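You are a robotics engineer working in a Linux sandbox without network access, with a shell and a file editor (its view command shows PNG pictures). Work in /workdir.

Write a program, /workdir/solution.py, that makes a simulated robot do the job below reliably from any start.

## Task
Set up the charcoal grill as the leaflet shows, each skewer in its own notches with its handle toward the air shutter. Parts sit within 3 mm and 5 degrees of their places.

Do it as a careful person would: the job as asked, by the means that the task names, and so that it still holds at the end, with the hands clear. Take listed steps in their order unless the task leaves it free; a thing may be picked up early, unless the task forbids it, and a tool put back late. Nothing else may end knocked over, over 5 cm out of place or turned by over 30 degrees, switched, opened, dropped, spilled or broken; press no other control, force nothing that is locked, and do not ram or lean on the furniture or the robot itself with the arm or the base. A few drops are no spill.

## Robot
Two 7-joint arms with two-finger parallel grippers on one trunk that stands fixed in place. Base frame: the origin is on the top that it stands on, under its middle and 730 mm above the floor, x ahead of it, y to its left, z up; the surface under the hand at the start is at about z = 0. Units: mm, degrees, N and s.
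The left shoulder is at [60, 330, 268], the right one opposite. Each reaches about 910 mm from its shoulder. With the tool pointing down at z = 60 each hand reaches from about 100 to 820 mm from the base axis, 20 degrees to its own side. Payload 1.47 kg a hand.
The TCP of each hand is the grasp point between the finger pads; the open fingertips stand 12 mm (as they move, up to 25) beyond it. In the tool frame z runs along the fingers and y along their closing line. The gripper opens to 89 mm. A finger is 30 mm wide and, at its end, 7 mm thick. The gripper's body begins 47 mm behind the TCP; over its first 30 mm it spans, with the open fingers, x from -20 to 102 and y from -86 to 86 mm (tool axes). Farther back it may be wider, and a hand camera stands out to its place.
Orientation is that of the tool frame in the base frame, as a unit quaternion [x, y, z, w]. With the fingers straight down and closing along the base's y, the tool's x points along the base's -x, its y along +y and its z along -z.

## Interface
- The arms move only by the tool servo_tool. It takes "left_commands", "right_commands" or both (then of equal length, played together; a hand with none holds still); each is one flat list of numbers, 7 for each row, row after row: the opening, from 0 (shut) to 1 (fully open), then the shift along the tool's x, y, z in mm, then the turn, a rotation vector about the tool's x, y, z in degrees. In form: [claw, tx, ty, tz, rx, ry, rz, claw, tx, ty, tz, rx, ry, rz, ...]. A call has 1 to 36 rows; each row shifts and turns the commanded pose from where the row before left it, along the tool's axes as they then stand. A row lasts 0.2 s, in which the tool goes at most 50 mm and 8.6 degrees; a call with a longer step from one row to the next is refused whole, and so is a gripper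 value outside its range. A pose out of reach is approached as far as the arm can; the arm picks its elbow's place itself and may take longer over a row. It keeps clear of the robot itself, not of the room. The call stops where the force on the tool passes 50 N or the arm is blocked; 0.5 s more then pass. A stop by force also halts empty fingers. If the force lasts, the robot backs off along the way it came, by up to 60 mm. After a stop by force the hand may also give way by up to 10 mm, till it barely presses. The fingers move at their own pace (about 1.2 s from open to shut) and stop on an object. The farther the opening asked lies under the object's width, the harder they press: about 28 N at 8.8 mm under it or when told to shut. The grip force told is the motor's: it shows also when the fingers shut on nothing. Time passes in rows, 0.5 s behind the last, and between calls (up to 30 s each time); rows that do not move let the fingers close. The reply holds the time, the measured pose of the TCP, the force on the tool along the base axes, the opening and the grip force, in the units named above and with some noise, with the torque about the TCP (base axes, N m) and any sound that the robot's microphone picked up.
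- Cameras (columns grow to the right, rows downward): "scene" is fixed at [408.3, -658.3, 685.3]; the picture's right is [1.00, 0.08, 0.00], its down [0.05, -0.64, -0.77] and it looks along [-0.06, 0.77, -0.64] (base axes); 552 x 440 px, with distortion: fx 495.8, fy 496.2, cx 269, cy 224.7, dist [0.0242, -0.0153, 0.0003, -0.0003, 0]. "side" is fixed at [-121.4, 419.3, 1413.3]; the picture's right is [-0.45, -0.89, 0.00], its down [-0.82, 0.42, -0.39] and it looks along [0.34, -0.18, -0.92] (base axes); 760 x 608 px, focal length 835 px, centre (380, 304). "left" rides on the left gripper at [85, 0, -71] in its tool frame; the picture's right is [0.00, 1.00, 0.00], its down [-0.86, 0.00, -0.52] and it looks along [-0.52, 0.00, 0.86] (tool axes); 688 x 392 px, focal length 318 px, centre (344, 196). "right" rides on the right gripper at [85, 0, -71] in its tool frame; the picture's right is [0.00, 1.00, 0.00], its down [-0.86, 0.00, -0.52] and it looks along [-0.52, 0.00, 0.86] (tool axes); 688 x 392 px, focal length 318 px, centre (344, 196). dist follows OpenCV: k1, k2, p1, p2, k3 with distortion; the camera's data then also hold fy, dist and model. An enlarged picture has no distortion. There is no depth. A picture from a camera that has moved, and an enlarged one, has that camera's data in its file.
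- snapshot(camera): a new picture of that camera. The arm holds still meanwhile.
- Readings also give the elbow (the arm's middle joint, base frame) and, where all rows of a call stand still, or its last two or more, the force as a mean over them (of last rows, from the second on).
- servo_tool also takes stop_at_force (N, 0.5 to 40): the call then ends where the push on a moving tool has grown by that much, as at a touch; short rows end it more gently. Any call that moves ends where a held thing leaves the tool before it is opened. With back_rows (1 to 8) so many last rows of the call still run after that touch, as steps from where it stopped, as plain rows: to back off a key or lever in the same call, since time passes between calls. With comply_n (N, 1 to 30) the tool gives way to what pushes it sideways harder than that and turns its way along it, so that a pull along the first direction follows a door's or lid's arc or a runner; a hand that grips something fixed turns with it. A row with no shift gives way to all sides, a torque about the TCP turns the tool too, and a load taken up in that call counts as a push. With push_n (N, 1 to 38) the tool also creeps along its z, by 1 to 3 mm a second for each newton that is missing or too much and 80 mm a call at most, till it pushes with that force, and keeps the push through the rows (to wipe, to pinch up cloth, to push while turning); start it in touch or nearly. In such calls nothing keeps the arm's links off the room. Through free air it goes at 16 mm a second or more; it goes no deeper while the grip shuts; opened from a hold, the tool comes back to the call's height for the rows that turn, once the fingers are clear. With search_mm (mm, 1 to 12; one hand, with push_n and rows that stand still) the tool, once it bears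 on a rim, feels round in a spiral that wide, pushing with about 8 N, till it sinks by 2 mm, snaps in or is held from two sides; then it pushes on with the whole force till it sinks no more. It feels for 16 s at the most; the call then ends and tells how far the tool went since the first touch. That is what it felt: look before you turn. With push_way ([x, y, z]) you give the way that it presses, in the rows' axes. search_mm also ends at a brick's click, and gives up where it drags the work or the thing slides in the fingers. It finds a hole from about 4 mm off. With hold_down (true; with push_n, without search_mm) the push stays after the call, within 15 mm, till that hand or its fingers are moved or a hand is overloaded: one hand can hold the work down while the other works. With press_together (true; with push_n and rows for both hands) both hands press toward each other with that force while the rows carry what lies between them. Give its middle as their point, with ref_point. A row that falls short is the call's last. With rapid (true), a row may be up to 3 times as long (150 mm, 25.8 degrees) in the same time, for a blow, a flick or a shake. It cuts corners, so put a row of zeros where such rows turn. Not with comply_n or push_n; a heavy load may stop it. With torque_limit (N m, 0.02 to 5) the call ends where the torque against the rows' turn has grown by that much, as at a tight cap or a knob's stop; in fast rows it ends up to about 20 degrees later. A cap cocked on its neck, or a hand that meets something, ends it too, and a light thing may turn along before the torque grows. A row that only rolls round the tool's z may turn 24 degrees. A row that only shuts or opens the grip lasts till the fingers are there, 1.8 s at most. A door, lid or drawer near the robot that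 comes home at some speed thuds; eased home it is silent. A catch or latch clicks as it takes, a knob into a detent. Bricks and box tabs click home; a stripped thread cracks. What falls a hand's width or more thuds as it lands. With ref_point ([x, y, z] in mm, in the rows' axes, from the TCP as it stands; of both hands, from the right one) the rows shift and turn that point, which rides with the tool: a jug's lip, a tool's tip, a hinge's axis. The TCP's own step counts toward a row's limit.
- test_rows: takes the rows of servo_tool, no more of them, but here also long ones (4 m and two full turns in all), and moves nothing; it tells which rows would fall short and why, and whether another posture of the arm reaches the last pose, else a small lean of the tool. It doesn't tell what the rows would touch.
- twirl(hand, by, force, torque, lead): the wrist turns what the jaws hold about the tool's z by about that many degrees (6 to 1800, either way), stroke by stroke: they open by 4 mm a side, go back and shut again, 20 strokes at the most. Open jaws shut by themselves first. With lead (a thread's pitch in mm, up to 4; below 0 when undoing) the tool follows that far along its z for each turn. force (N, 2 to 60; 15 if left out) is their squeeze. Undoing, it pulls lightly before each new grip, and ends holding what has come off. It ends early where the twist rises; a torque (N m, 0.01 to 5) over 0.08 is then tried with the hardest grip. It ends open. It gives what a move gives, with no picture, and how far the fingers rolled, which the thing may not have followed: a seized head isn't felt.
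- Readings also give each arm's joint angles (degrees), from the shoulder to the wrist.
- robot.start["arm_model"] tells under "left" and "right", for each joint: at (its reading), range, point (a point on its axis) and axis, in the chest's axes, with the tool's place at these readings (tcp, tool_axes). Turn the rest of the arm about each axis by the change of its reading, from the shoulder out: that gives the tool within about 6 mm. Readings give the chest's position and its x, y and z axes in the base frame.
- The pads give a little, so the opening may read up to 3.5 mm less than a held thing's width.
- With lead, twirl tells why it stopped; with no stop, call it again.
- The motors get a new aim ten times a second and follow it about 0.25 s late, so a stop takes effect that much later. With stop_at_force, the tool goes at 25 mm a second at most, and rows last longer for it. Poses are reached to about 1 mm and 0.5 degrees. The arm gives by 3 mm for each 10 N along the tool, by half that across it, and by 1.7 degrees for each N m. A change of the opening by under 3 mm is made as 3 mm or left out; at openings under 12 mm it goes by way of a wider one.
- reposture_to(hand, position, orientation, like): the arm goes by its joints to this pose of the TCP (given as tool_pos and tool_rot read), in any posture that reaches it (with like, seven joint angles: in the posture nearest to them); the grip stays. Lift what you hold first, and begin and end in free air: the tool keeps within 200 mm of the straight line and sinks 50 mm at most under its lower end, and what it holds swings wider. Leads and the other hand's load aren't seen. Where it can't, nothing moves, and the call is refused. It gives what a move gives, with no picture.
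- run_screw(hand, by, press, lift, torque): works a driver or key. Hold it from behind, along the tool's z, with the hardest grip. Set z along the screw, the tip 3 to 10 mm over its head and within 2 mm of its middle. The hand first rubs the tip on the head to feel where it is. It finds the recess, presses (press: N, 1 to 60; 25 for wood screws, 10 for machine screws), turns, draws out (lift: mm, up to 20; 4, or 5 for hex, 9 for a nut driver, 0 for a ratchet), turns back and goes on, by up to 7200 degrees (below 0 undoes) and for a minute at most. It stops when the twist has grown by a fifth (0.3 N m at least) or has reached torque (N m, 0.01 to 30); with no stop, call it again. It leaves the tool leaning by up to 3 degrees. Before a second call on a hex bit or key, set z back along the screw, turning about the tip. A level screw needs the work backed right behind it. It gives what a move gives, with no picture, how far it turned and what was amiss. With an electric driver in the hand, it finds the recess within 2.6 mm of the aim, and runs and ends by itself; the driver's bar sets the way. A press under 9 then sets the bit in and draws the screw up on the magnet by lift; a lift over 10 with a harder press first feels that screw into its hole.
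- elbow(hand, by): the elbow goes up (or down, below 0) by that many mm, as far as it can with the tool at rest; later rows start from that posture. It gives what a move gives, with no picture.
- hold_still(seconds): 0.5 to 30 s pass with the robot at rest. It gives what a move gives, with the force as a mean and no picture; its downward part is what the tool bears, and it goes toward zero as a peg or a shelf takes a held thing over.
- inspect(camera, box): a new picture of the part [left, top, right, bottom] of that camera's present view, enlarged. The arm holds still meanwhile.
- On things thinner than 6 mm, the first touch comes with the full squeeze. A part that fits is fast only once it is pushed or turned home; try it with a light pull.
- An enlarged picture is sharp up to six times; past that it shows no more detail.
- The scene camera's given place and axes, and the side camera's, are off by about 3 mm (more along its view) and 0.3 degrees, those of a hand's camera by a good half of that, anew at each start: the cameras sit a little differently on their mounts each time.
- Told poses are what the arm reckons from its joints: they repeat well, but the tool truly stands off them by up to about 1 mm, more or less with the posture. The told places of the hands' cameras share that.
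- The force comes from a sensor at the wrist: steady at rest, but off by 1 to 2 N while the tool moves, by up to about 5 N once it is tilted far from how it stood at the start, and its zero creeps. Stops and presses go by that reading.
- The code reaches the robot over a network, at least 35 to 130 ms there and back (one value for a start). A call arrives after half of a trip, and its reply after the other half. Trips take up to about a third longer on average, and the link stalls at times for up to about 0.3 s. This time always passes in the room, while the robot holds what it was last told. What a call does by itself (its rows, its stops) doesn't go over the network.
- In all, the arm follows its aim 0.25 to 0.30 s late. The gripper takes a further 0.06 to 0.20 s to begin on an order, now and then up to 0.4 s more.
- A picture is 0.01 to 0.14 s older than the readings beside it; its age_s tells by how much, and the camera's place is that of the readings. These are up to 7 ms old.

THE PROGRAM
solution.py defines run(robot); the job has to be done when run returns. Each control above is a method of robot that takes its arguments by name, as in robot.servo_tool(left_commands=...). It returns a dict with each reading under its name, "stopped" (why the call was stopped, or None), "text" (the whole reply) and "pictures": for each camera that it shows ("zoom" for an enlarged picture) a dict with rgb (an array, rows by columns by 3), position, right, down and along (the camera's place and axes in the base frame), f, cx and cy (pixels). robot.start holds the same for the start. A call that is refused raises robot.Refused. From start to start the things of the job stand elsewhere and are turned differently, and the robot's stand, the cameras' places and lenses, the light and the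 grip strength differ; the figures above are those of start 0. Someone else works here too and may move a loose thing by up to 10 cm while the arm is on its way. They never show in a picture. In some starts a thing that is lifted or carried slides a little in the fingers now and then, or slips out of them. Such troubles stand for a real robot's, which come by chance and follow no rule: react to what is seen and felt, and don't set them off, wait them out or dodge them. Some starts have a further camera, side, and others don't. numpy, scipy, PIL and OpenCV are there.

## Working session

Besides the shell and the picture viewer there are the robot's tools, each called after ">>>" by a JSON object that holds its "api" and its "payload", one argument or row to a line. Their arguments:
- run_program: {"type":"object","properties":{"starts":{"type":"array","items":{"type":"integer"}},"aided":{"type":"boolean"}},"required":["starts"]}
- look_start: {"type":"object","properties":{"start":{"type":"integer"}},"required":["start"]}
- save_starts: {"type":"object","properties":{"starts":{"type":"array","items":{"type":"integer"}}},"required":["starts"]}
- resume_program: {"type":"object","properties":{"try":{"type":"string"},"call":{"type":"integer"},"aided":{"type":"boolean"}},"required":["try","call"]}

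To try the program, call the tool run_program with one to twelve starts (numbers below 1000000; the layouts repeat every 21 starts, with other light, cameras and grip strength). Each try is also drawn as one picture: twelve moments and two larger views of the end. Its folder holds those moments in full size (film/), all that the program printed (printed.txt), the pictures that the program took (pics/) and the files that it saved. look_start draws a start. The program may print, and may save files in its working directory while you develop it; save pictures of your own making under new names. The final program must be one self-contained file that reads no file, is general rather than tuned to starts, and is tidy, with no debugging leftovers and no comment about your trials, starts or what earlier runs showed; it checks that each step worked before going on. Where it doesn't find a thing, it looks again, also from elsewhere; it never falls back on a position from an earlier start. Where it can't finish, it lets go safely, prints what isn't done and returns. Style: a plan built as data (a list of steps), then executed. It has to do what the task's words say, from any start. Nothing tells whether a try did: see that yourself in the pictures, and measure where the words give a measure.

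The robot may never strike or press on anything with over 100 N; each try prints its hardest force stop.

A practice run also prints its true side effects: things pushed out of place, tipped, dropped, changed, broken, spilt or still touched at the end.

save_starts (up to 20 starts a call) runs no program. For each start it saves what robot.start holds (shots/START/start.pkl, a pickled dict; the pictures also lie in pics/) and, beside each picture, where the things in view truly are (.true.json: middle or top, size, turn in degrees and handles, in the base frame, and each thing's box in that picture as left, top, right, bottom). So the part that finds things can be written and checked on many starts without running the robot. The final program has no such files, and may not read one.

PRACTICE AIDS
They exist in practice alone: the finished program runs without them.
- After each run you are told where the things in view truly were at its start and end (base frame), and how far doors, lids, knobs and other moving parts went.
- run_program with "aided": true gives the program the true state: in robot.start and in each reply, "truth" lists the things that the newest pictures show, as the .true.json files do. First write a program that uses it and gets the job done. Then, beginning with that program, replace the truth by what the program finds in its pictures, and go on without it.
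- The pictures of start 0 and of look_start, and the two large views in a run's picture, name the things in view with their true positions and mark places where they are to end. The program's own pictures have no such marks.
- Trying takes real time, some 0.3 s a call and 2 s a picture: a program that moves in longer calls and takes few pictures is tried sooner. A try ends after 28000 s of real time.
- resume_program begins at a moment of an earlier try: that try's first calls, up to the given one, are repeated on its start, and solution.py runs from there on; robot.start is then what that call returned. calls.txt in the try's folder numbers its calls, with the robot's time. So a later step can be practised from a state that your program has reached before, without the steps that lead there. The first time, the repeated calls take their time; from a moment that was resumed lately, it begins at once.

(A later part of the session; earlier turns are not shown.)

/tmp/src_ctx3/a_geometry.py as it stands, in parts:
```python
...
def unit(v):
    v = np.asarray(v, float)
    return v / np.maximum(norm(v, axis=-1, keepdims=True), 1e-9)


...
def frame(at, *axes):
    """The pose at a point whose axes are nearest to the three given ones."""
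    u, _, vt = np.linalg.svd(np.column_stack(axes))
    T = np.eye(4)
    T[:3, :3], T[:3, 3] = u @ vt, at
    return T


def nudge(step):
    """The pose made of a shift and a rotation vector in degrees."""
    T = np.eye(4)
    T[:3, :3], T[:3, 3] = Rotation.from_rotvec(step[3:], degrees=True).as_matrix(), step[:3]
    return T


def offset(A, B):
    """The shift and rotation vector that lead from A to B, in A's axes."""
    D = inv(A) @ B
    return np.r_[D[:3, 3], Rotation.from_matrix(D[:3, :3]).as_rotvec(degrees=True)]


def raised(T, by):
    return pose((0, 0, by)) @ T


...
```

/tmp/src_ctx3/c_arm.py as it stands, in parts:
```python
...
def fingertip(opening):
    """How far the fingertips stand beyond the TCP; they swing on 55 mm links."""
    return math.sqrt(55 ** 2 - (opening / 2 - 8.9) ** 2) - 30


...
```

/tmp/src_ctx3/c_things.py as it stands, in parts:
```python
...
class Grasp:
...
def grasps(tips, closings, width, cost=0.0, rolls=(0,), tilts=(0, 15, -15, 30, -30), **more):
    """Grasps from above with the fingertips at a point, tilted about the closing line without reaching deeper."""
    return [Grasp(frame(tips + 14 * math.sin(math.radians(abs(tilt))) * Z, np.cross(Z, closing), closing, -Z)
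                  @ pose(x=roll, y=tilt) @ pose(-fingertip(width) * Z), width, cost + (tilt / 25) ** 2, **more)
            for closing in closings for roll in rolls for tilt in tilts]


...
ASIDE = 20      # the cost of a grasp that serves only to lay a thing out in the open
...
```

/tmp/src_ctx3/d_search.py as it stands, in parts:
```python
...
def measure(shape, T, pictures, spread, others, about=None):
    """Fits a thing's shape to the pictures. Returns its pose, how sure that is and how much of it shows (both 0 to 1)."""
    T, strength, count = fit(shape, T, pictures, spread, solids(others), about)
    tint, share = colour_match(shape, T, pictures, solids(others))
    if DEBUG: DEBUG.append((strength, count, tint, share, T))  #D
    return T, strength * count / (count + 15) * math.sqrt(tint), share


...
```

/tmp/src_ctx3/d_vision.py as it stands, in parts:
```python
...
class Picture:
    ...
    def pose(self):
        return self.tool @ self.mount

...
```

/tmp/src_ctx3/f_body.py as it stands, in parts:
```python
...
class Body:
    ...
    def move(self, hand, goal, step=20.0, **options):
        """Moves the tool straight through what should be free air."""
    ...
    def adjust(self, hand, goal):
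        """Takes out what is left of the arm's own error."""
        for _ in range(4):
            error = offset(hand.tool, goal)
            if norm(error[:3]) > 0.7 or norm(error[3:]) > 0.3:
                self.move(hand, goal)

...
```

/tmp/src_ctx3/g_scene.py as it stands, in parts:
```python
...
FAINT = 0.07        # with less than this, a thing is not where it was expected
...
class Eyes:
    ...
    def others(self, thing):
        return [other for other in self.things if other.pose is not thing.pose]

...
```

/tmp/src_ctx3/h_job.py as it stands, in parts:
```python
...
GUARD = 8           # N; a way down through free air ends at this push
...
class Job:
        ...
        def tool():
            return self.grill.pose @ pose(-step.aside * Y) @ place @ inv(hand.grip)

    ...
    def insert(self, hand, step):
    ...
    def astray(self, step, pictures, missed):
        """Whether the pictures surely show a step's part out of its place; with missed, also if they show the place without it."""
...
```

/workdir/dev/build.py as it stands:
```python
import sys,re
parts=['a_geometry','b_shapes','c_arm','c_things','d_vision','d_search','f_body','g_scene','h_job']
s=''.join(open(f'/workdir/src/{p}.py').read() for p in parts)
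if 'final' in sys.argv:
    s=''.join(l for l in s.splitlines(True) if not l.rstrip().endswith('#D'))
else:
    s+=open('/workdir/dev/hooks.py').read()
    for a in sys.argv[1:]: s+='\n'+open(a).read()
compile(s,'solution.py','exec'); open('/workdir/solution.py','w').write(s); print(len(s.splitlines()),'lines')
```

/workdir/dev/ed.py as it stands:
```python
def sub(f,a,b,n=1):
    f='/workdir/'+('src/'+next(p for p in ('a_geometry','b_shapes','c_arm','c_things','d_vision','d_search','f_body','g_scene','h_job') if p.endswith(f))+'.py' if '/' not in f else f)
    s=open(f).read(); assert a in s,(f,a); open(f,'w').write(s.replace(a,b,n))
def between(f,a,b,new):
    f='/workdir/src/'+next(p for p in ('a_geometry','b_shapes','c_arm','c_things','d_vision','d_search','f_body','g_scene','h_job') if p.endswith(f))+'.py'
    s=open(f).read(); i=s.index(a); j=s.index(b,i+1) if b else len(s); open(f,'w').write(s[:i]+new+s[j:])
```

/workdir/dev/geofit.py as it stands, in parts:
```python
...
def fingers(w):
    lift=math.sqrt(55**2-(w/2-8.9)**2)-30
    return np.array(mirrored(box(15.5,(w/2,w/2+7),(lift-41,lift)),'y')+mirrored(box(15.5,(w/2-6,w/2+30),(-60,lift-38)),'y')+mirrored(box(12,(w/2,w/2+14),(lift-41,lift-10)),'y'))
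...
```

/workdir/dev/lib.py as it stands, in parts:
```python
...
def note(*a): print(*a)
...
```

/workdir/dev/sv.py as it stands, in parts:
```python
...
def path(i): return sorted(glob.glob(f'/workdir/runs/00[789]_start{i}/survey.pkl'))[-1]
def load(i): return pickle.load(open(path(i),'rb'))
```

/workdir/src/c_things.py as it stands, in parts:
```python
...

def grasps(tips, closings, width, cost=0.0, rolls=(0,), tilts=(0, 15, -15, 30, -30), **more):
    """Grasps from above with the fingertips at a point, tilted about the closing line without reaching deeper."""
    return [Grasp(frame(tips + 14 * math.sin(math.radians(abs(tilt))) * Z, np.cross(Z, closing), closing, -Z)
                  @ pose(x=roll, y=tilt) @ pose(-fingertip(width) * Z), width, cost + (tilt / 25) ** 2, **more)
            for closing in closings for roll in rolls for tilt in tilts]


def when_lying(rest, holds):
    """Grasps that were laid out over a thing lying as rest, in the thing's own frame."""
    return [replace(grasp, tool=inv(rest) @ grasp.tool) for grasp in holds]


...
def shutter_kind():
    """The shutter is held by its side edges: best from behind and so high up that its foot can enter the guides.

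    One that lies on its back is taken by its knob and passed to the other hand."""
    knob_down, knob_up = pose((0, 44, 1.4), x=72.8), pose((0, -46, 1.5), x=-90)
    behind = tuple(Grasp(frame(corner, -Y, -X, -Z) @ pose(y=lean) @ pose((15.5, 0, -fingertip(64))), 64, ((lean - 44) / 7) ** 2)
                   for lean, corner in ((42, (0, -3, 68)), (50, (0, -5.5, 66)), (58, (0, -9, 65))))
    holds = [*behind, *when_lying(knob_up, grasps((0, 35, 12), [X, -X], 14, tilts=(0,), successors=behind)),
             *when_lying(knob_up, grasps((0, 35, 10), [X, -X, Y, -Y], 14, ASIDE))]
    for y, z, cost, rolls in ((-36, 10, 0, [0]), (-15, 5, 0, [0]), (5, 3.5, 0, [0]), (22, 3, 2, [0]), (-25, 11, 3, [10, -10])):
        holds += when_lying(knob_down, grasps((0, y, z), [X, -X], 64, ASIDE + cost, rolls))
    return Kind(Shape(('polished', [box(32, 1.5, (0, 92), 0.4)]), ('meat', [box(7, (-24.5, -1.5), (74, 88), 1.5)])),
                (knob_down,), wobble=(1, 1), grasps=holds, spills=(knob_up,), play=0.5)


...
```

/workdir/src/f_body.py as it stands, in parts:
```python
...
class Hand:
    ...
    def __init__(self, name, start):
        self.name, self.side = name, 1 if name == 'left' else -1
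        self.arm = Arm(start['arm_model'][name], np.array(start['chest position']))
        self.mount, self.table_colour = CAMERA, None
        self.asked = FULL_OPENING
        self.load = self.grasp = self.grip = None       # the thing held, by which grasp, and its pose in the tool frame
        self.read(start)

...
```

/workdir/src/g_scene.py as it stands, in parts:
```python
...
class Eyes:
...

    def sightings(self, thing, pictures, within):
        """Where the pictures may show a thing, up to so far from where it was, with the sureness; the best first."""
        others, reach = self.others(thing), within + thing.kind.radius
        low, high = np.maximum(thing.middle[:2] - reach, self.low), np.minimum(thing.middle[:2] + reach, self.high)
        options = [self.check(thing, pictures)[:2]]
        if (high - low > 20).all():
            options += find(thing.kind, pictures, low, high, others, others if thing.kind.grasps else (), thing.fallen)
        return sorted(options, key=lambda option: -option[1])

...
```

```bash
cd /workdir; cat src/h_job.py; cat dev/hooks.py; cat dev/res.py; cat /tmp/tl.py
```

```text
# ---------------------------------------------------------------- the job

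@dataclass(eq=False)
class Step:
    name: str
    kind: Kind
    place: np.ndarray       # in the grill's frame
    entry: float            # how high above its place the part first comes near the grill
    drop: float = 0.0       # how far it slides down its guides by itself
    snug: bool = False      # it goes into a slot, which may have to be felt for
    aside: float = 0.0      # how far in front of its place it comes down, to pass the top of the wall
    lead: float = 0.0       # how far its foot leans toward that wall, which then guides it into the slot


SCENE = [('grill', GRILL, None), ('leaflet', LEAFLET, None), ('rail holder', HOLDER, None), ('shutter stand', STAND, None),
         ('plate', PLATE, None), ('grate', GRATE, None), ('pepper skewer', PEPPER, PLATE), ('chicken skewer', CHICKEN, PLATE),
         ('meatball skewer', MEATBALL, PLATE), ('rail', RAIL, HOLDER), ('rail', RAIL, HOLDER),
         ('charcoal stick', CHARCOAL, PLATE), ('charcoal stick', CHARCOAL, PLATE), ('air shutter', SHUTTER, PLATE)]

PLAN = [
    Step('air shutter into its guides', SHUTTER, pose((0, -70, 14)), entry=48, drop=29, snug=True, aside=7, lead=2),
    Step('grate onto the ledges', GRATE, pose((0, 0, 66)), entry=46.2, snug=True),
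    Step('first charcoal stick onto the grate', CHARCOAL, pose((-61.2, 0, 85), z=90), entry=6),
    Step('second charcoal stick onto the grate', CHARCOAL, pose((61.2, 0, 85), z=90), entry=6),
    Step('back rail into its brackets', RAIL, pose((0, 58.5, 112.2)), entry=10.4, snug=True),
    Step('front rail into its brackets', RAIL, pose((0, -58.5, 112.2)), entry=10.4, snug=True),
    Step('chicken skewer into the left notches', CHICKEN, pose((-65, 0, 130)), entry=8),
    Step('pepper skewer into the middle notches', PEPPER, pose((0, 0, 130)), entry=8),
    Step('meatball skewer into the right notches', MEATBALL, pose((65, 0, 130)), entry=8),
]
CARRY = 160         # the height at which a part's lowest point travels
TRIES = 12          # for each step
GUARD = 8           # N; a way down through free air ends at this push


def lift(kind, T):
    """How far a thing is raised from a pose before it travels."""
    return max(CARRY - apply(T, kind.shape.points)[:, 2].min(), 90)


class Job:
    def __init__(self, robot):
        self.body = Body(robot)
        self.eyes = Eyes(self.body)
        self.things = self.body.things
        self.parts = {}                 # the part that each step has put into the grill
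        self.setbacks = Counter()       # of the hands and the grasps, in the present step

    @property
    def grill(self):
        return self.things[0]

    def places(self, step):
        """The poses in which a step's part may be let go."""
        return [raised(self.grill.pose @ step.place @ twin, step.drop) for twin in step.kind.twins]

    # -- choosing

    def costs(self, hand, thing, poses, grasps):
        """How awkward each grasp is (inf: impossible) on the thing in each of the poses, and on the way up from them."""
        body, other = self.body, self.body.other(hand)
        tools = np.array([T @ grasp.tool for T in poses for grasp in grasps])
        opening = hand.opening if hand.load else max(grasp.opening for grasp in grasps)
        joints, costs = hand.arm.solve(tools)
        for share in (0, 0.5, 1):
            rows = np.flatnonzero(costs < np.inf)
            if len(rows) == 0:
                break
            joints[rows], strains = hand.arm.solve(raised(tools[rows], share * lift(thing.kind, poses[0])), joints[rows])
            gaps = body.gaps(hand, joints[rows], opening if share < 1 else FULL_OPENING, body.parking(other), [thing]).T
            tight = np.where((gaps > [0.5, 0, 28]).all(1), ((np.maximum([6, 0, 70] - gaps, 0) / [3, 1, 15]) ** 2).sum(1), np.inf)
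            costs[rows] = np.maximum(costs[rows], strains + tight)
        habits = [grasp.cost / 2 + self.setbacks[hand] + self.setbacks[grasp] for grasp in grasps]
        return costs.reshape(len(poses), len(grasps)) + habits

    def put_costs(self, hand, thing, step, grasps):
        """How awkward it is to bring a thing to its place once the hand holds it by each of the grasps."""
        costs = self.costs(hand, thing, self.places(step), grasps).min(0)
        for i, grasp in enumerate(grasps):
            if grasp.successors:
                costs[i] = min(self.put_costs(self.body.other(hand), thing, step, grasp.successors).min(), ASIDE / 2)
        return costs

    def choose(self, thing, step):
        """The hand and the grasp for a thing, and a spot to lay it on first if it cannot go straight to its place."""
        hands = self.body.hands
        grasps = [grasp for grasp in thing.kind.grasps if (thing.pose @ grasp.tool)[2, 2] < -0.3]
        if not grasps:
            raise Trouble(f'the {thing.name} lies on a side that gives no hold')
        picks = np.array([self.costs(hand, thing, [thing.pose], grasps)[0] for hand in hands])
        puts = np.array([self.put_costs(hand, thing, step, grasps) for hand in hands])
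        totals = picks + puts
        h, g = np.unravel_index(totals.argmin(), totals.shape)
        note('choose', thing.name, hands[h].name, g, 0, 'cost', totals.min().round(1), 'pick', picks.min(1).round(1), 'put', puts.min(1).round(1))  #D
        direct = hands[h], grasps[g], None
        if totals.min() < min(picks.min() + puts.min() + 5, ASIDE):
            return direct
        if picks.min() + puts.min() == np.inf:
            raise Trouble(f'no hand can get at the {thing.name} or at its place')
        useful = np.unique(np.r_[np.argsort(picks.min(0))[:3], np.argsort(puts.min(0))[:3]])
        for spots in np.array_split(self.free_spots(thing, grasps[picks.min(0).argmin()]), 4):
            there = np.array([self.costs(hand, thing, spots, [grasps[i] for i in useful]) for hand in hands])
            bring, fetch = there + picks[:, None, useful], (there + puts[:, None, useful]).min((0, 2))
            both = bring + np.where(fetch < totals.min() - 4, fetch, np.inf)[:, None]
            if both.min() < 2 * (picks.min() + puts.min()) + 8:
                h, s, g = np.unravel_index(both.argmin(), both.shape)
                note('stage', hands[h].name, useful[g], spots[s][:3, 3], both.min())  #D
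                return hands[h], grasps[useful[g]], spots[s]
        if totals.min() == np.inf:
            raise Trouble(f'there is no way to bring the {thing.name} to its place')
        return direct

    def free_spots(self, thing, grasp):
        """Poses in which the thing could be laid on the table by a grasp, those with the most room about them first."""
        eyes, side = self.eyes, min(thing.kind.sides, key=lambda side: (side @ grasp.tool)[2, 2])
        grid = [(x, y, 0) for x in range(180, 620, 40) for y in np.arange(eyes.low[1] + 130, eyes.high[1] - 130, 40)]
        spots = np.array([pose(at, z=yaw) @ side for at in grid for yaw in range(0, 360, 30)])
        obstacles = solids(eyes.others(thing)) + [TRUNK] + [hand.arm.column for hand in self.body.hands]
        room = clearance(obstacles, apply(spots, thing.kind.shape.faces[:60]), enough=70.0)
        merit = room - np.abs(spots[:, 1, 3]) / 8 - np.abs(spots[:, 0, 3] - 400) / 8 + np.random.default_rng(0).uniform(0, 30, len(room))
        return spots[room > 20][np.argsort(-merit[room > 20])][:240]

    def easiest(self, hand, poses):
        """Which of the poses the hand can best bring its load to."""
        costs = self.costs(hand, hand.load, poses, [hand.grasp])[:, 0] + [norm(offset(hand.load.pose, T)) / 180 for T in poses]
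        if costs.min() == np.inf:
            raise Trouble(f'the {hand.name} hand cannot bring the {hand.load.name} there')
        return poses[costs.argmin()]

    # -- handling

    def hover(self, hand, tool, height):
        """Travels to a height above a pose of the tool, in the posture that leads straight down to it."""
        above = raised(tool, height)
        self.body.park(self.body.other(hand))
        self.body.travel(hand, above, hand.arm.solve(above, hand.arm.solve(tool)[0])[0][0])

    def pick(self, hand, thing, grasp):
        body, eyes, height = self.body, self.eyes, lift(thing.kind, thing.pose)
        self.hover(hand, thing.pose @ grasp.tool, height)
        planned = thing.pose
        eyes.review([eyes.picture(hand)])
        note('from above', offset(planned, thing.pose))  #D
        if norm(offset(planned, thing.pose)[:3]) > 6 or self.costs(hand, thing, [thing.pose], [grasp])[0, 0] == np.inf:
            raise Trouble(f'the {thing.name} or something beside it has been moved')
        body.set_fingers(hand, grasp.opening)
        body.move(hand, raised(thing.pose @ grasp.tool, 45), 5, stop_at_force=GUARD)
        T, sureness, _ = eyes.check(thing, [eyes.picture(hand)], 1.5)
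        note('before grasp', offset(thing.pose, T), sureness)  #D
        if sureness < FAINT or norm(T[:3, 3] - thing.pose[:3, 3]) > 6:
            raise Trouble(f'the {thing.name} has been moved')
        thing.pose = T
        body.adjust(hand, raised(T @ grasp.tool, 40))
        if body.follow(hand, [T @ grasp.tool], 4, stop_at_force=5) and hand.tool[2, 3] > (T @ grasp.tool)[2, 3] + 3:
            raise Trouble(f'the fingers met something beside the {thing.name}')
        note('at grasp', offset(T @ grasp.tool, hand.tool))  #D
        self.take(hand, thing, grasp)
        body.move(hand, raised(hand.tool, 45), 5 if grasp.shut else 8)
        self.see_load(hand, eyes.picture(hand))
        self.rise(hand)

    def take(self, hand, thing, grasp):
        """Shuts the fingers on a thing. A soft one gets them anew, a little narrower, until they just hold it."""
        asked = grasp.shut
        for _ in range(3):
            self.body.set_fingers(hand, asked)
            squeeze = self.body.mean_squeeze(hand)
            if hand.pinches(grasp, squeeze):
                hand.load, hand.grasp, hand.grip = thing, grasp, inv(grasp.tool)
                return
            if not asked:
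                break
            self.body.set_fingers(hand, grasp.opening)
            asked -= (1.3 - squeeze) / 0.7
        raise Trouble(f'the fingers missed the {thing.name}')

    def see_load(self, hand, picture):
        """Measures how the thing sits in the fingers; they let it shift only in the plane of their pads."""
        thing, pads = hand.load, hand.tool @ pose((fingertip(hand.grasp.width) - 8) * Z)
        shifted = norm(offset(hand.grasp.tool, inv(hand.grip))[:3]) > 3
        expected = thing.pose if shifted else hand.tool @ inv(hand.grasp.tool)

        def fitted(x, z, shift, turn):
            T = pads @ pose((x, 0, z)) @ inv(pads) @ expected
            return measure(thing.kind.shape, T, [picture], (shift, 0.3, shift, 0.3, turn, 0.3), self.eyes.others(thing), pads)

        T, sureness, _ = fitted(0, 0, 1.5, thing.kind.play)
        rival = max(fitted(x, z, 5, 7.5)[1] for x in (0, 13, -13) for z in (0, 13))
        note('in hand', offset(hand.grasp.tool, inv(T) @ hand.tool)[[0, 2, 4]], sureness, rival, hand.force)  #D
        if rival > 1.6 * sureness + 0.03 or sureness < FAINT / 2:
            raise Trouble(f'the {thing.name} has slid in the fingers')
        thing.pose, hand.grip = T, inv(hand.tool) @ T

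    def hand_over(self, giver, step):
        """Passes the load to the other hand, in the air before the trunk. Returns that hand."""
        body, thing, taker, grasps = self.body, giver.load, self.body.other(giver), giver.grasp.successors
        mine, theirs = giver.grasp.tool[:3], grasps[0].tool[:3]
        across, up = unit(mine[:, 2] - theirs[:, 2]) * taker.side, unit(-mine[:, 2] - theirs[:, 2])
        between = inv(frame((mine[:, 3] + theirs[:, 3]) / 2, np.cross(across, up), across, up))
        spots = [pose((x, y, 300), x=roll, z=yaw) @ between for x in (320, 420) for y in (-60, 0, 60) for roll in (-20, 0, 20) for yaw in (-25, 0, 25)]
        costs = self.costs(giver, thing, spots, [giver.grasp]) + self.costs(taker, thing, spots, grasps)
        costs += np.minimum(self.put_costs(taker, thing, step, grasps), ASIDE)
        s, g = np.unravel_index(costs.argmin(), costs.shape)
        note('meeting', spots[s][:3, 3], heading(spots[s][:, 0]), g, costs.min())  #D
        body.travel(giver, spots[s] @ inv(giver.grip))
        body.travel(taker, thing.pose @ grasps[g].tool @ pose(-85 * Z))
        try:
            body.set_fingers(taker, grasps[g].opening + 8)
            for back in (40, 0):
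                T, sureness, _ = measure(thing.kind.shape, thing.pose, [self.eyes.picture(taker)], (3, 2, 1.5, 1, 2, 1), (), thing.pose)
                note('to take', offset(thing.pose, T), sureness)  #D
                if sureness < FAINT:
                    raise Trouble(f'the {thing.name} has slid in the fingers')
                body.move(taker, T @ grasps[g].tool @ pose(-back * Z), 4, stop_at_force=5)
            self.take(taker, thing, grasps[g])
        finally:
            leaver = giver if taker.load else taker
            leaver.load = None
            body.set_fingers(leaver, min(leaver.opening + 20, FULL_OPENING))
            body.follow(leaver, [leaver.tool @ pose(-90 * Z)], 10)
            body.set_fingers(leaver, FULL_OPENING)
        return taker

    def lower(self, hand, goal, step):
        """Lowers the load gently from just above its entry to the goal. Tells whether it got there."""
        body, entry = self.body, step.entry - step.drop + 3
        body.move(hand, raised(goal @ inv(hand.grip), entry), 5, stop_at_force=GUARD)
        body.adjust(hand, raised(goal @ inv(hand.grip), entry))
        note('entry', offset(raised(goal, entry), hand.load.pose), hand.force, hand.moment)  #D
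        goal = goal @ pose(step.lead * Y, x=math.degrees(step.lead / hand.grasp.tool[2, 3]) if step.lead else 0)
        tool = goal @ inv(hand.grip)
        if step.lead:
            body.follow(hand, [raised(tool, entry)], 1.2, stop_at_force=4)
            note('leant', offset(raised(goal, entry), hand.load.pose), hand.force, hand.moment)  #D
        for feeling in (False, False, True, True) if step.snug else (False, False):
            if feeling:
                body.feel_down(hand)
            else:
                body.follow(hand, [raised(tool, -1.5)], 1.2, stop_at_force=4)
            error = offset(goal, hand.load.pose)
            note('felt' if feeling else 'lowered', error, hand.force, hand.moment)  #D
            if error[2] < (2.5 if step.snug else 4):
                return norm(error[:2]) < 5
        return False

    def rise(self, hand):
        """Lifts the load straight up to where it can travel."""
        self.body.move(hand, raised(hand.tool, max(CARRY - apply(hand.load.pose, hand.load.kind.shape.points)[:, 2].min(), 0)), 10)

    def withdraw(self, hand):
        """Lets go and takes the hand straight up into free air."""
        hand.load = None
        self.body.set_fingers(hand, min(max(hand.opening + 12, hand.asked), FULL_OPENING))
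        self.body.follow(hand, [raised(hand.tool, max(CARRY + 25 - hand.tool[2, 3], 45))], 10)
        self.body.set_fingers(hand, FULL_OPENING)

    def over_grill(self, hand, step, wary):
        """Brings the load over its place, measuring the grip and the grill. Returns the place; if wary, only if the grill shows there."""
        place, pictures = inv(self.grill.pose) @ self.easiest(hand, self.places(step)), []

        def tool():
            return self.grill.pose @ pose(-step.aside * Y) @ place @ inv(hand.grip)

        self.hover(hand, tool(), lift(step.kind, place))
        for height in (None, step.entry - step.drop + 8):
            if height:
                self.body.move(hand, raised(tool(), height), 5, stop_at_force=GUARD)
            pictures.append(self.eyes.picture(hand))
            self.see_load(hand, pictures[-1])
            T, sureness, _ = self.eyes.check(self.grill, pictures, 1.5)
            note('grill', offset(self.grill.pose, T), sureness)  #D
            if sureness > FAINT:
                self.eyes.shift(self.grill, T)
            elif wary:
                return None
        return self.grill.pose @ place

    def insert(self, hand, step):
        thing = hand.load
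        for first in (True, False):
            goal = self.over_grill(hand, step, wary=first)
            if goal is not None and self.lower(hand, goal, step):
                thing.pose, thing.seated, self.parts[step] = raised(goal, -step.drop), True, thing
                return self.withdraw(hand)
            self.rise(hand)
            if first:
                self.eyes.locate(self.grill)
        raise Trouble(f'the {thing.name} does not go in')

    def lay_down(self, hand, spot):
        self.hover(hand, spot @ inv(hand.grip), lift(hand.load.kind, spot))
        self.eyes.review([self.eyes.picture(hand)])
        if clearance(solids(self.eyes.others(hand.load)), apply(spot, hand.load.kind.shape.points)[None])[0] < 8:
            raise Trouble(f'the spot for the {hand.load.name} is no longer free')
        tool = spot @ inv(hand.grip)
        if not self.body.follow(hand, [raised(tool, 25)], 5, stop_at_force=4):
            self.body.follow(hand, [raised(tool, -3)], 1.5, stop_at_force=4)
        note('laid', offset(spot, hand.load.pose))  #D
        hand.load.pose = spot
        self.withdraw(hand)

    def clear_hands(self):
        """Lays what the hands hold on a free spot, or as a last resort right below, and takes them up into free air."""
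        for hand in self.body.hands:
            for skip in range(4):
                with suppress(Trouble):
                    if hand.load:
                        self.rise(hand)
                        self.lay_down(hand, self.easiest(hand, self.free_spots(hand.load, hand.grasp)[skip::4]))
            with suppress(Trouble):
                if hand.load:
                    self.body.follow(hand, [raised(hand.tool, -hand.tool[2, 3])], 4, stop_at_force=5)
            if hand.asked < FULL_OPENING:
                self.withdraw(hand)

    # -- carrying out the plan

    def astray(self, step, pictures, missed):
        """Whether the pictures surely show a step's part out of its place; with missed, also if they show the place without it."""
        thing = self.parts[step]
        T, sureness, share = measure(thing.kind.shape, thing.pose, pictures, (2, 2, 2, 1, 1, 1), self.eyes.others(thing))
        if sureness < FAINT and share > 0.4:
            loose = replace(thing, fallen=True)
            T, sureness = self.eyes.sightings(loose, pictures, 60)[0]
        error = offset(thing.pose, T)
        note('PLACED' if step is list(self.parts)[-1] else '  still', step.name, error, sureness, share)  #D
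        displaced = norm(error[:3]) > (4.5 if step.snug else 2.4) or norm(error[3:]) > 4
        return displaced and sureness > SURE or missed and share > 0.4 and (displaced or sureness < FAINT / 2)

    def verify(self, step, fresh):
        """Looks at the part of a step, and again if in doubt; out of its place, it counts as not done. Returns the pictures."""
        eyes, thing, pictures = self.eyes, self.parts[step], []
        for distance in (280, 230):
            pictures += eyes.look(eyes.nearest_hand(thing.middle), thing.middle, distance, besides=pictures)
            T, sureness, _ = eyes.check(self.grill, pictures)
            if sureness > 1.3 * FAINT:
                eyes.shift(self.grill, T)
            else:
                eyes.locate(self.grill)
                pictures = eyes.look(eyes.nearest_hand(thing.middle), thing.middle, distance)
            if not self.astray(step, pictures, fresh):
                return pictures
        print(f'{step.name}: the {thing.name} is not in its place')
        del self.parts[step]
        thing.seated, thing.fallen = False, True
        return pictures

    def attempt(self, step):
        """One try at a step: its part is put in its place, or else laid out so that the next try can do that."""
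        loose = [thing for thing in self.things if thing.kind is step.kind and not thing.seated]
        thing = min(loose, key=lambda thing: norm(thing.middle - self.grill.middle))
        self.eyes.locate(thing)
        hand, grasp, spot = self.choose(thing, step)
        try:
            self.pick(hand, thing, grasp)
            if spot is not None:
                return self.lay_down(hand, spot)
            self.insert(self.hand_over(hand, step) if grasp.successors else hand, step)
        except Trouble:
            self.setbacks.update([hand, grasp])
            thing.fallen = True
            raise
        pictures = self.verify(step, fresh=True)
        for earlier in [earlier for earlier in self.parts if earlier is not step and self.astray(earlier, pictures, False)]:
            self.verify(earlier, fresh=False)

    def carry_out(self, plan):
        tries = Counter()
        while (step := next((step for step in plan if step not in self.parts), None)) and tries[step] < TRIES:
            if not tries[step]:
                self.setbacks.clear()
            try:
                self.attempt(step)
                tries[step] += 1
            except Trouble as trouble:
                tries[step] += trouble.tries
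                print(f'{step.name}: {trouble}')
                note('TROUBLE', trouble)  #D
                self.clear_hands()


def run(robot):
    job = Job(robot)
    try:
        job.eyes.survey(SCENE)
        job.eyes.locate(job.grill)
        job.carry_out(PLAN)
    except Trouble as trouble:
        print(trouble)
    job.clear_hands()
    missing = [step.name for step in PLAN if step not in job.parts]
    print('Not done: ' + '; '.join(missing) if missing else 'The grill is set up.')


import pickle, time, traceback, sys
np.set_printoptions(precision=2, suppress=True, linewidth=220)
DEBUG = None
LOG = open('log.txt', 'w'); KEPT = []; STATE = dict(clock=0, truth={}, calls=0, cpu=time.process_time())
def note(*a):
    print(f"[{STATE['calls']} {STATE['clock']:.0f}s]", *[round(float(x), 2) if isinstance(x, (float, np.floating)) else x for x in a], file=LOG, flush=True)
def trace(body, control, arguments, reply):
    STATE['clock'] = reply['clock']; STATE['calls'] += 1
    if reply['stopped'] and 'stop_at_force' not in arguments: note('STOPPED', control, reply['stopped'])
    with open('replies.txt', 'a') as f: print(STATE['calls'], control, {k: (len(v) // 7, np.round(v[:7], 2).tolist()) if 'commands' in k else v for k, v in arguments.items() if k not in ('like', 'position', 'orientation')}, reply['text'].replace('\n', ' | '), file=f)
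def keep(eyes, hand, picture):
    STATE['calls'] += 1
    with open('kept.pkl', 'ab') as f:
        pickle.dump(dict(call=STATE['calls'], hand=hand.name, tool=picture.tool, opening=hand.opening, mount=hand.mount, table=hand.table_colour, joints=[h.joints for h in eyes.body.hands],
                         load=hand.load and eyes.things.index(hand.load), bounds=(eyes.low,eyes.high), walls=eyes.body.walls, things=[(t.name, t.pose, t.seated) for t in eyes.things]), f)
def landed(hand, before, goal, stopped, options):
    with open('landed.pkl', 'ab') as f: pickle.dump((STATE['calls'], hand.name, before, goal, hand.tool, stopped, options), f)
def report(thing, sureness):
    note('seen', thing.name, thing.pose[:3, 3].round(1), round(heading(thing.pose[:, 0]), 1), 'up', thing.pose[2, :3], sureness)
_run = run
def run(robot):
    try: _run(robot)
    except Exception:
        print(traceback.format_exc()[-700:]); note(traceback.format_exc())
    note('cpu', time.process_time() - STATE['cpu'])
"""res.py RUN CALL TAIL : dev solution that restores the state kept at CALL and runs go(job) of TAIL"""
import sys,pickle,base64,subprocess,re
run,call,tail=sys.argv[1],int(sys.argv[2]),sys.argv[3]
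f=open(f'/workdir/runs/{run}/kept.pkl','rb'); K=[]
while True:
    try: K.append(pickle.load(f))
    except EOFError: break
e=[k for k in K if k['call']<=call][-1]; print('call',e['call'])
st=pickle.load(open(f"/workdir/shots/{int(run.split('start')[1])%21}/start.pkl",'rb'))
e['arm_model']=st['arm_model']; e['cal']={k['hand']:(k['mount'],k['table']) for k in K if k['table'] is not None}
blob=base64.b64encode(pickle.dumps(e)).decode()
open('/tmp/tail.py','w').write(f'''
import base64
E=pickle.loads(base64.b64decode("{blob}"))
def _run(robot):
    class R:
        start={{**robot.hold_still(seconds=0.5),'arm_model':E['arm_model']}}
        def __getattr__(s,n): return getattr(robot,n)
    job=Job(R()); b=job.body; KIND={{n:k for n,k,*_ in SCENE}}; STATE['calls']=E['call']+1; STATE['base']=E['call']
    job.things+=[Thing(t[0],KIND[t[0]],*t[1:]) for t in E['things']]
    job.eyes.low,job.eyes.high=E.get('bounds',(np.array([20,-500]),np.array([730,790]))); b.keep_off=[LOW_AIR]; b.walls=surroundings(job.eyes.low[1]-10,job.eyes.high[1]+10)
    for h in b.hands:
        h.mount,h.table_colour=E['cal'][h.name]
        if h.name==E['hand'] and E['load'] is not None:
            h.load=job.things[E['load']]; h.grip=inv(h.tool)@h.load.pose; h.asked=0
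            h.grasp=min(h.load.kind.grasps,key=lambda g:norm(offset(inv(g.tool),h.grip)))
    go(job,next(h for h in b.hands if h.name==E['hand']))
'''+open(tail).read())
subprocess.run(['python3','/workdir/dev/build.py','/tmp/tail.py'])
def go(job,hand):
    hand.load=None; t=job.things[-1]; t.fallen=True; t.pose=pose((503,153,0))@t.kind.rests[0]
    job.body.walls=surroundings(job.eyes.low[1]-10,job.eyes.high[1]+10); job.eyes.high[0]=705
    job.clear_hands(); job.carry_out(PLAN[:1])
```

```bash
cd /workdir; cat > /tmp/e1.py <<'EOF'
import sys; sys.path.insert(0,'/workdir/dev'); from ed import *
# 1: pictures aligned to the grill
sub('scene','''    def sightings(self, thing, pictures, within):''','''    def aligned(self, pictures, thing):
        """The pictures rid of the arm's small errors, so that each shows the thing just where it is thought to be."""
        pictures = [copy.copy(picture) for picture in pictures]
        for picture in pictures:
            T, sureness, _ = measure(thing.kind.shape, thing.pose, [picture], (2, 2, 2, 0.4, 0.4, 0.4), self.others(thing), pose(thing.middle))
            if sureness > FAINT:
                picture.tool = thing.pose @ inv(T) @ picture.tool
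        return pictures

    def sightings(self, thing, pictures, within):''')
sub('job','''            if not self.astray(step, pictures, fresh):
''','''            pictures = eyes.aligned(pictures, self.grill)
            if not self.astray(step, pictures, fresh):
''')
# 2: dead-reckoned grip
sub('body','''        self.load = self.grasp = self.grip = None       # the thing held, by which grasp, and its pose in the tool frame
''','''        self.load = self.grasp = None       # the thing held, and by which grasp
        self.grip = self.taken = None       # its pose in the tool frame now, and as it was taken
''')
sub('job','''                hand.load, hand.grasp, hand.grip = thing, grasp, inv(grasp.tool)
                return
''','''                hand.load, hand.grasp = thing, grasp
                hand.grip = hand.taken = inv(grasp.tool @ nudge(offset(thing.pose @ grasp.tool, hand.tool) * [1, 0, 1, 0, 1, 0]))
                return
''')
sub('job','''        shifted = norm(offset(hand.grasp.tool, inv(hand.grip))[:3]) > 3
        expected = thing.pose if shifted else hand.tool @ inv(hand.grasp.tool)
''','''        expected = hand.tool @ hand.taken
''')
sub('job','''        thing.pose, hand.grip = T, inv(hand.tool) @ T

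''','''        if norm(offset(expected, T)[:3]) < 2.5:
            T = expected @ nudge(offset(expected, T) / 2)
        else:
            hand.taken = inv(hand.tool) @ T
        thing.pose, hand.grip = T, inv(hand.tool) @ T

''')
sub('job','''note('in hand', offset(hand.grasp.tool, inv(T) @ hand.tool)[[0, 2, 4]], sureness''','''note('in hand', offset(inv(hand.taken), inv(T) @ hand.tool)[[0, 2, 4]], offset(hand.grasp.tool, inv(hand.taken))[[0, 2, 4]], sureness''')
sub('job','''                body.move(taker, T @ grasps[g].tool @ pose(-back * Z), 4, stop_at_force=5)
''','''                giver.grip = inv(giver.tool) @ T
                body.move(taker, T @ grasps[g].tool @ pose(-back * Z), 4, stop_at_force=5)
''')
sub('dev/res.py','h.grip=inv(h.tool)@h.load.pose;','h.grip=h.taken=inv(h.tool)@h.load.pose;')
# 3: rolled grasps
between('things','def grasps(','def when_lying','''def grasps(tips, closings, width, cost=0.0, rolls=(0,), tilts=(0, 15, -15, 30, -30), axis=0.0, **more):
    """Grasps from above with the fingertips at a point.

    They are tilted about the closing line without reaching deeper, and rolled about a level axis at the given height."""
    return [Grasp(frame((*tips[:2], axis), np.cross(Z, closing), closing, -Z) @ pose(x=roll)
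                  @ pose((axis - tips[2] - 14 * math.sin(math.radians(abs(tilt)))) * Z, y=tilt) @ pose(-fingertip(width) * Z),
                  width, cost + (tilt / 25) ** 2, **more)
            for closing in closings for roll in rolls for tilt in tilts]


''')
sub('things','''grasps((0, y, z), [X, -X], 64, ASIDE + cost, rolls))
''','''grasps((0, y, z), [X, -X], 64, ASIDE + cost, rolls, axis=21))
    for upright, top in ((pose((0, 0, -92)), 0), (pose(y=180), 0), (pose((-40, 0, 0), y=90), 32), (pose((40, 0, 0), y=-90), 32)):
        pass
''')
sub('job','''def lift(kind, T):''','''def approach(tool, by):
    """The pose so far back from a grasp, on the steepest way that keeps the thing between the fingers."""
    return pose(by * unit(Z - tool[2, 1] * tool[:3, 1])) @ tool


def lift(kind, T):''')
sub('job','''body.move(hand, raised(thing.pose @ grasp.tool, 45), 5, stop_at_force=GUARD)''','''body.move(hand, approach(thing.pose @ grasp.tool, 45), 5, stop_at_force=GUARD)''')
sub('job','''body.adjust(hand, raised(T @ grasp.tool, 40))''','''body.adjust(hand, approach(T @ grasp.tool, 40))''')
# 6
sub('job','return norm(error[:2]) < 5','return norm(error[:2]) < 6')
EOF
cat dev/ed.py; python3 /tmp/e1.py; cat dev/lib.py; cat dev/ov.py; cat dev/t_sim.py
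```

```text
def sub(f,a,b,n=1):
    f='/workdir/'+('src/'+next(p for p in ('a_geometry','b_shapes','c_arm','c_things','d_vision','d_search','f_body','g_scene','h_job') if p.endswith(f))+'.py' if '/' not in f else f)
    s=open(f).read(); assert a in s,(f,a); open(f,'w').write(s.replace(a,b,n))
def between(f,a,b,new):
    f='/workdir/src/'+next(p for p in ('a_geometry','b_shapes','c_arm','c_things','d_vision','d_search','f_body','g_scene','h_job') if p.endswith(f))+'.py'
    s=open(f).read(); i=s.index(a); j=s.index(b,i+1) if b else len(s); open(f,'w').write(s[:i]+new+s[j:])
import sys,os; sys.path.insert(0,'/workdir/dev')
for _f in ('a_geometry','b_shapes','c_arm','c_things','d_vision','d_search','f_body','g_scene','h_job'):
    _p=f'/workdir/src/{_f}.py'
    if os.path.exists(_p): exec(compile(open(_p).read(),_p,'exec'))
import sv,pickle,time
from mont import mont
np.set_printoptions(precision=2,suppress=True,linewidth=200)
DEBUG=None
def note(*a): print(*a)
def trace(*a): pass
def landed(*a): pass
def keep(*a): pass
def report(t,s): print('seen',t.name,t.pose[:3,3],round(heading(t.pose[:,0]),1),round(s,2))
def pictures(d,mounts=None,tags=None):
    out=[]
    for h in ('left','right'):
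        ps=[]
        for e in d['log']:
            if e['hand']==h and (tags is None or e['tag'] in tags or e['tag']=='overview'):
                p=Picture(e['shot'],e['tool'],e['opening'],mounts[h] if mounts else CAMERA); p.tag=e['tag']; p.hand=h; p.rgb=e['shot']['rgb']; p.truth=e['truth'] or []; p.opening=e['opening']; ps.append(p)
        t=table_colour([p for p in ps if p.tag=='overview'])
        for p in ps: p.balance(t)
        out+=[p for p in ps if tags is None or p.tag in tags]
    return out
def overlay(p,items,zoom=1,screens=(),crop=None,fingers=True):
    im=(255*(p.rgb[:,:,::-1]/255.)**.7).astype(np.uint8)
    if zoom!=1: im=cv2.resize(im,None,fx=zoom,fy=zoom,interpolation=cv2.INTER_CUBIC)
    allp=[]
    for shape,T in items:
        t=Traces(p,shape,T,screens,2)
        if not len(t.index): continue
        e,v,w=t.nearest(.4); P=(t.pixels+.5)*zoom-.5; allp.append(P)
        for a,n,vv in zip(P,t.normals,v):
            tt=n[::-1]*[1,-1]*1.2*zoom**.5; cv2.line(im,tuple(((a-tt)*16).astype(int)),tuple(((a+tt)*16).astype(int)),(0,255,0) if vv>.2 else (0,0,255),1,cv2.LINE_AA,4)
    if crop and allp:
        c=(np.vstack(allp).min(0)+np.vstack(allp).max(0))/2; w,h=crop
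        x=int(np.clip(c[0]-w/2,0,max(0,im.shape[1]-w))); y=int(np.clip(c[1]-h/2,0,max(0,im.shape[0]-h))); im=im[y:y+h,x:x+w]
    return im
def geofit(make,par,free,groups,rounds,sig,fingers=True,prior=3.):
    """groups: [T, pictures, screens]; each group's pose is free within sig (base axes about its origin). Schur per group."""
    par0=dict(par); T0=[g[0].copy() for g in groups]; mv=[np.zeros(6) for g in groups]; sig=np.array(sig,float)
    for tol in rounds:
        S=make(par); D=[]
        for k in free:
            for h in (.01,-.01,.001,-.001):
                s=make({**par,k:par[k]+h})
                if s.edges.shape==S.edges.shape and np.abs(s.edges-S.edges).max()<.2: break
            else: s=S; print('stuck',k)
            D.append((s.edges-S.edges)/h)
        n=len(free); H=np.eye(n)/prior**2; b=-np.array([par[k]-par0[k] for k in free])/prior**2; keep=[]; Q=[]
        for gi,(T,pics,scr) in enumerate(groups):
            Hg=np.zeros((n+6,n+6)); bg=np.zeros(n+6); about=pose(T0[gi][:3,3]) if len(sig)==6 else T0[gi]
            for p in pics:
                t=Traces(p,S,T,scr,max(2,2*tol))
                if not len(t.index): continue
                e,v,w=t.nearest(tol); sl=t.sides@T[:3,:3]; E=S.edges[t.index]; Pl=apply(inv(T),t.points)
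                o=(unit(Pl-E[:,:3])*sl).sum(1)
                J=np.c_[np.array([(d[t.index,:3]*sl).sum(1)+d[t.index,12]*o for d in D]).reshape(n,len(e)).T,t.rates(about)]
                Hg+=J.T@(w[:,None]*J); bg+=J.T@(w*e); Q.append(v.mean())
            A=inv(Hg[n:,n:]+np.diag(sig[:6]**-2.)); r=bg[n:]-mv[gi]/sig[:6]**2; B=Hg[:n,n:]
            H+=Hg[:n,:n]-B@A@B.T; b+=bg[:n]-B@A@r; keep.append((A,B,r,about))
        x=np.linalg.solve(H,b) if n else np.zeros(0)
        for k,d in zip(free,x): par[k]+=d
        for gi,(A,B,r,about) in enumerate(keep):
            mv[gi]+=A@(r-B.T@x); groups[gi][0]=about@nudge(mv[gi])@inv(about)@T0[gi]
    if n: print(' '.join(f'{k}={par[k]:.2f}({s:.2f})' for k,s in zip(free,np.sqrt(np.diag(inv(H))))))
    print('quality',np.mean(Q).round(3),'moved mean',np.mean(mv,0),'sd',np.std(mv,0))
from lib import *
import glob
KIND={n:k for n,k,_ in SCENE}
def kept(run):
    f=open(f'/workdir/runs/{run}/kept.pkl','rb'); out=[]
    while True:
        try: out.append(pickle.load(f))
        except EOFError: break
    files=sorted(x for x in glob.glob(f'/workdir/runs/{run}/pics/*.png') if not x.split('/')[-1].startswith('000'))
    files.sort(key=lambda x:int(x.split('/')[-1].split('_')[0]))
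    for e,x in zip(out,files): e['file']=x
    for e in out:
        if e['table'] is None: e['table'],e['mount']=next(((o['table'],o['mount']) for o in out if o['hand']==e['hand'] and o['table'] is not None),(None,CAMERA))
    return out
def pic(e):
    rgb=cv2.imread(e['file'])[:,:,::-1].copy(); p=Picture(dict(rgb=rgb,f=317.7,cx=344,cy=196),e['tool'],e['opening'],e['mount']); p.rgb=rgb
    if e['table'] is not None: p.balance(e['table'])
    return p
def things(e): return [Thing(n,KIND[n],T,s) for n,T,s in e['things']]
def draw(e,on=True,zoom=1):
    p=pic(e); th=things(e); im=(255*(p.rgb[:,:,::-1]/255.)**.7).astype(np.uint8)
    if zoom!=1: im=cv2.resize(im,None,fx=zoom,fy=zoom,interpolation=cv2.INTER_CUBIC)
    for t in th if on else ():
        tr=Traces(p,t.kind.shape,t.pose,solids(o for o in th if o is not t),2)
        if not len(tr.index): continue
        _,v,w=tr.nearest(.4); P=(tr.pixels+.5)*zoom-.5
        for a,n,vv in zip(P,tr.normals,v):
            tt=n[::-1]*[1,-1]*1.2; cv2.line(im,tuple(((a-tt)*16).astype(int)),tuple(((a+tt)*16).astype(int)),(0,255,0) if vv>.2 else (0,0,255),1,cv2.LINE_AA,4)
    cv2.putText(im,str(e['call']),(3,14),0,.5,(0,0,255),1); return im
if __name__=='__main__':
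    ims=[]
    for a in sys.argv[1:]:
        if '_' in a: K=kept(a)
        else: ims.append(draw(min(K,key=lambda e:abs(e['call']-int(a.rstrip('n')))),not a.endswith('n')))
    mont(ims,'v/a.png',2)
"""kinematic dry run with perfect sight: t_sim.py LAYOUT[:SEED] ... (a seed scatters the loose parts and the grill anew)"""
from t_plan import *
import lib
class Sim:
    class Refused(Exception): pass
    def __init__(s,job): s.job=job; s.start=job.body.robot.start; s.q={h.name:h.joints.copy() for h in job.body.hands}; s.w={h.name:88.8 for h in job.body.hands}; s.T={h.name:h.tool for h in job.body.hands}; s.n=0; s.worst=[99,99,99]
    def reply(s):
        r={'stopped':None}; s.n+=1
        for n in s.q: r.update({n+'_tool_pos':s.T[n][:3,3],n+'_tool_rot':Rotation.from_matrix(s.T[n][:3,:3]).as_quat(),n+'_joint angles':s.q[n],n+'_grip_width':s.w[n],n+'_grip_force':20,n+'_ft_force':[0,0,0],n+'_moment':[0,0,0]})
        return r
    def hold_still(s,seconds): return s.reply()
    def reposture_to(s,hand,position,orientation,like):
        s.q[hand]=np.array(like); s.T[hand]=frame(position,*Rotation.from_quat(orientation).as_matrix().T); return s.reply()
    def servo_tool(s,**k):
        h=next(h for h in s.job.body.hands if h.name+'_commands' in k); n=h.name; rows=np.reshape(k[n+'_commands'],(-1,7)); T=s.T[n]
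        for r in rows: T=T@nudge(r[1:])
        q,st=h.arm.solve(T,s.q[n])
        if st[0]<np.inf: s.q[n]=q[0]; s.T[n]=T
        s.w[n]=max(rows[-1,0]*88.8,s.width if rows[-1,0]<.26 else 0) if not h.load else h.grasp.width
        return s.reply()
class Pic:
    def __init__(s,h): s.pose=h.tool@CAMERA
def scatter(job,seed):
    rng=np.random.default_rng(seed); lo,hi=job.eyes.low,job.eyes.high
    for t in [job.grill]+[t for t in job.things if t.kind.grasps]:
        if t is not job.grill and rng.random()<.4 and not (seed>=100 and t.kind.spills): continue
        for _ in range(500):
            if t is job.grill and seed>=100: break
            if t is job.grill: T=pose([*rng.uniform(-60,60,2),0])@t.pose@pose(z=rng.uniform(-8,8))
            else: T=pose([rng.uniform(130,660),rng.uniform(max(lo[1]+100,-600),min(hi[1]-100,620)),0],z=rng.uniform(0,360))@t.kind.sides[-1 if seed>=100 else 0]
            ob=solids(o for o in job.things if o is not t)+[TRUNK]+[h.arm.column for h in job.body.hands]
            if clearance(ob,apply(T,t.kind.shape.points)[None])[0]>20 and (t is job.grill or T[0,3]<job.things[1].pose[0,3] or abs(T[1,3]-job.things[1].pose[1,3])>260): t.pose=T; break
def dry(a):
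    i,*seed=map(int,a.split(':')); job=setup(i); sim=Sim(job); job.body.robot=sim; e=job.eyes; out=[]; t0=time.time()
    if seed: scatter(job,seed[0])
    lib.note=lambda *a: out.append(a); lib.print=lambda *a: out.append(('T',a[0]))
    e.picture=Pic; e.review=lambda p:None; e.check=lambda t,p,d=2:(t.pose,.3 if p else 0,1); e.seek=lambda t,p,w,l=0:(t.pose,.3*bool(p)); job.see_load=lambda h,p:None; job.astray=lambda s,p,m:False; lib.measure=lambda s,T,*a:(T,.3,1)
    take=job.take
    def tk(h,t,g): sim.width=g.width; take(h,t,g)
    job.take=tk; sim.width=0
    e.overview=lambda h:[]; e.sightings=lambda *a:[]
    job.carry_out(PLAN)
    ms=[(o[1].round().tolist(),round(o[2]),round(o[4],1)) for o in out if o[0]=='meeting']
    st=[f'{b[1][:4]}' for b,o in zip(out,out[1:]) if o[0]=='stage']; tr=Counter(o[1] for o in out if o[0]=='T')
    sys.stdout.write(f'{a} done {len(job.parts)} calls {sim.n} staged {st} {dict(tr)} {[m[2] for m in ms]} {time.time()-t0:.0f}s\n'); sys.stdout.flush(); return job
if __name__=='__main__':
    for a in sys.argv[1:]: dry(a)
```

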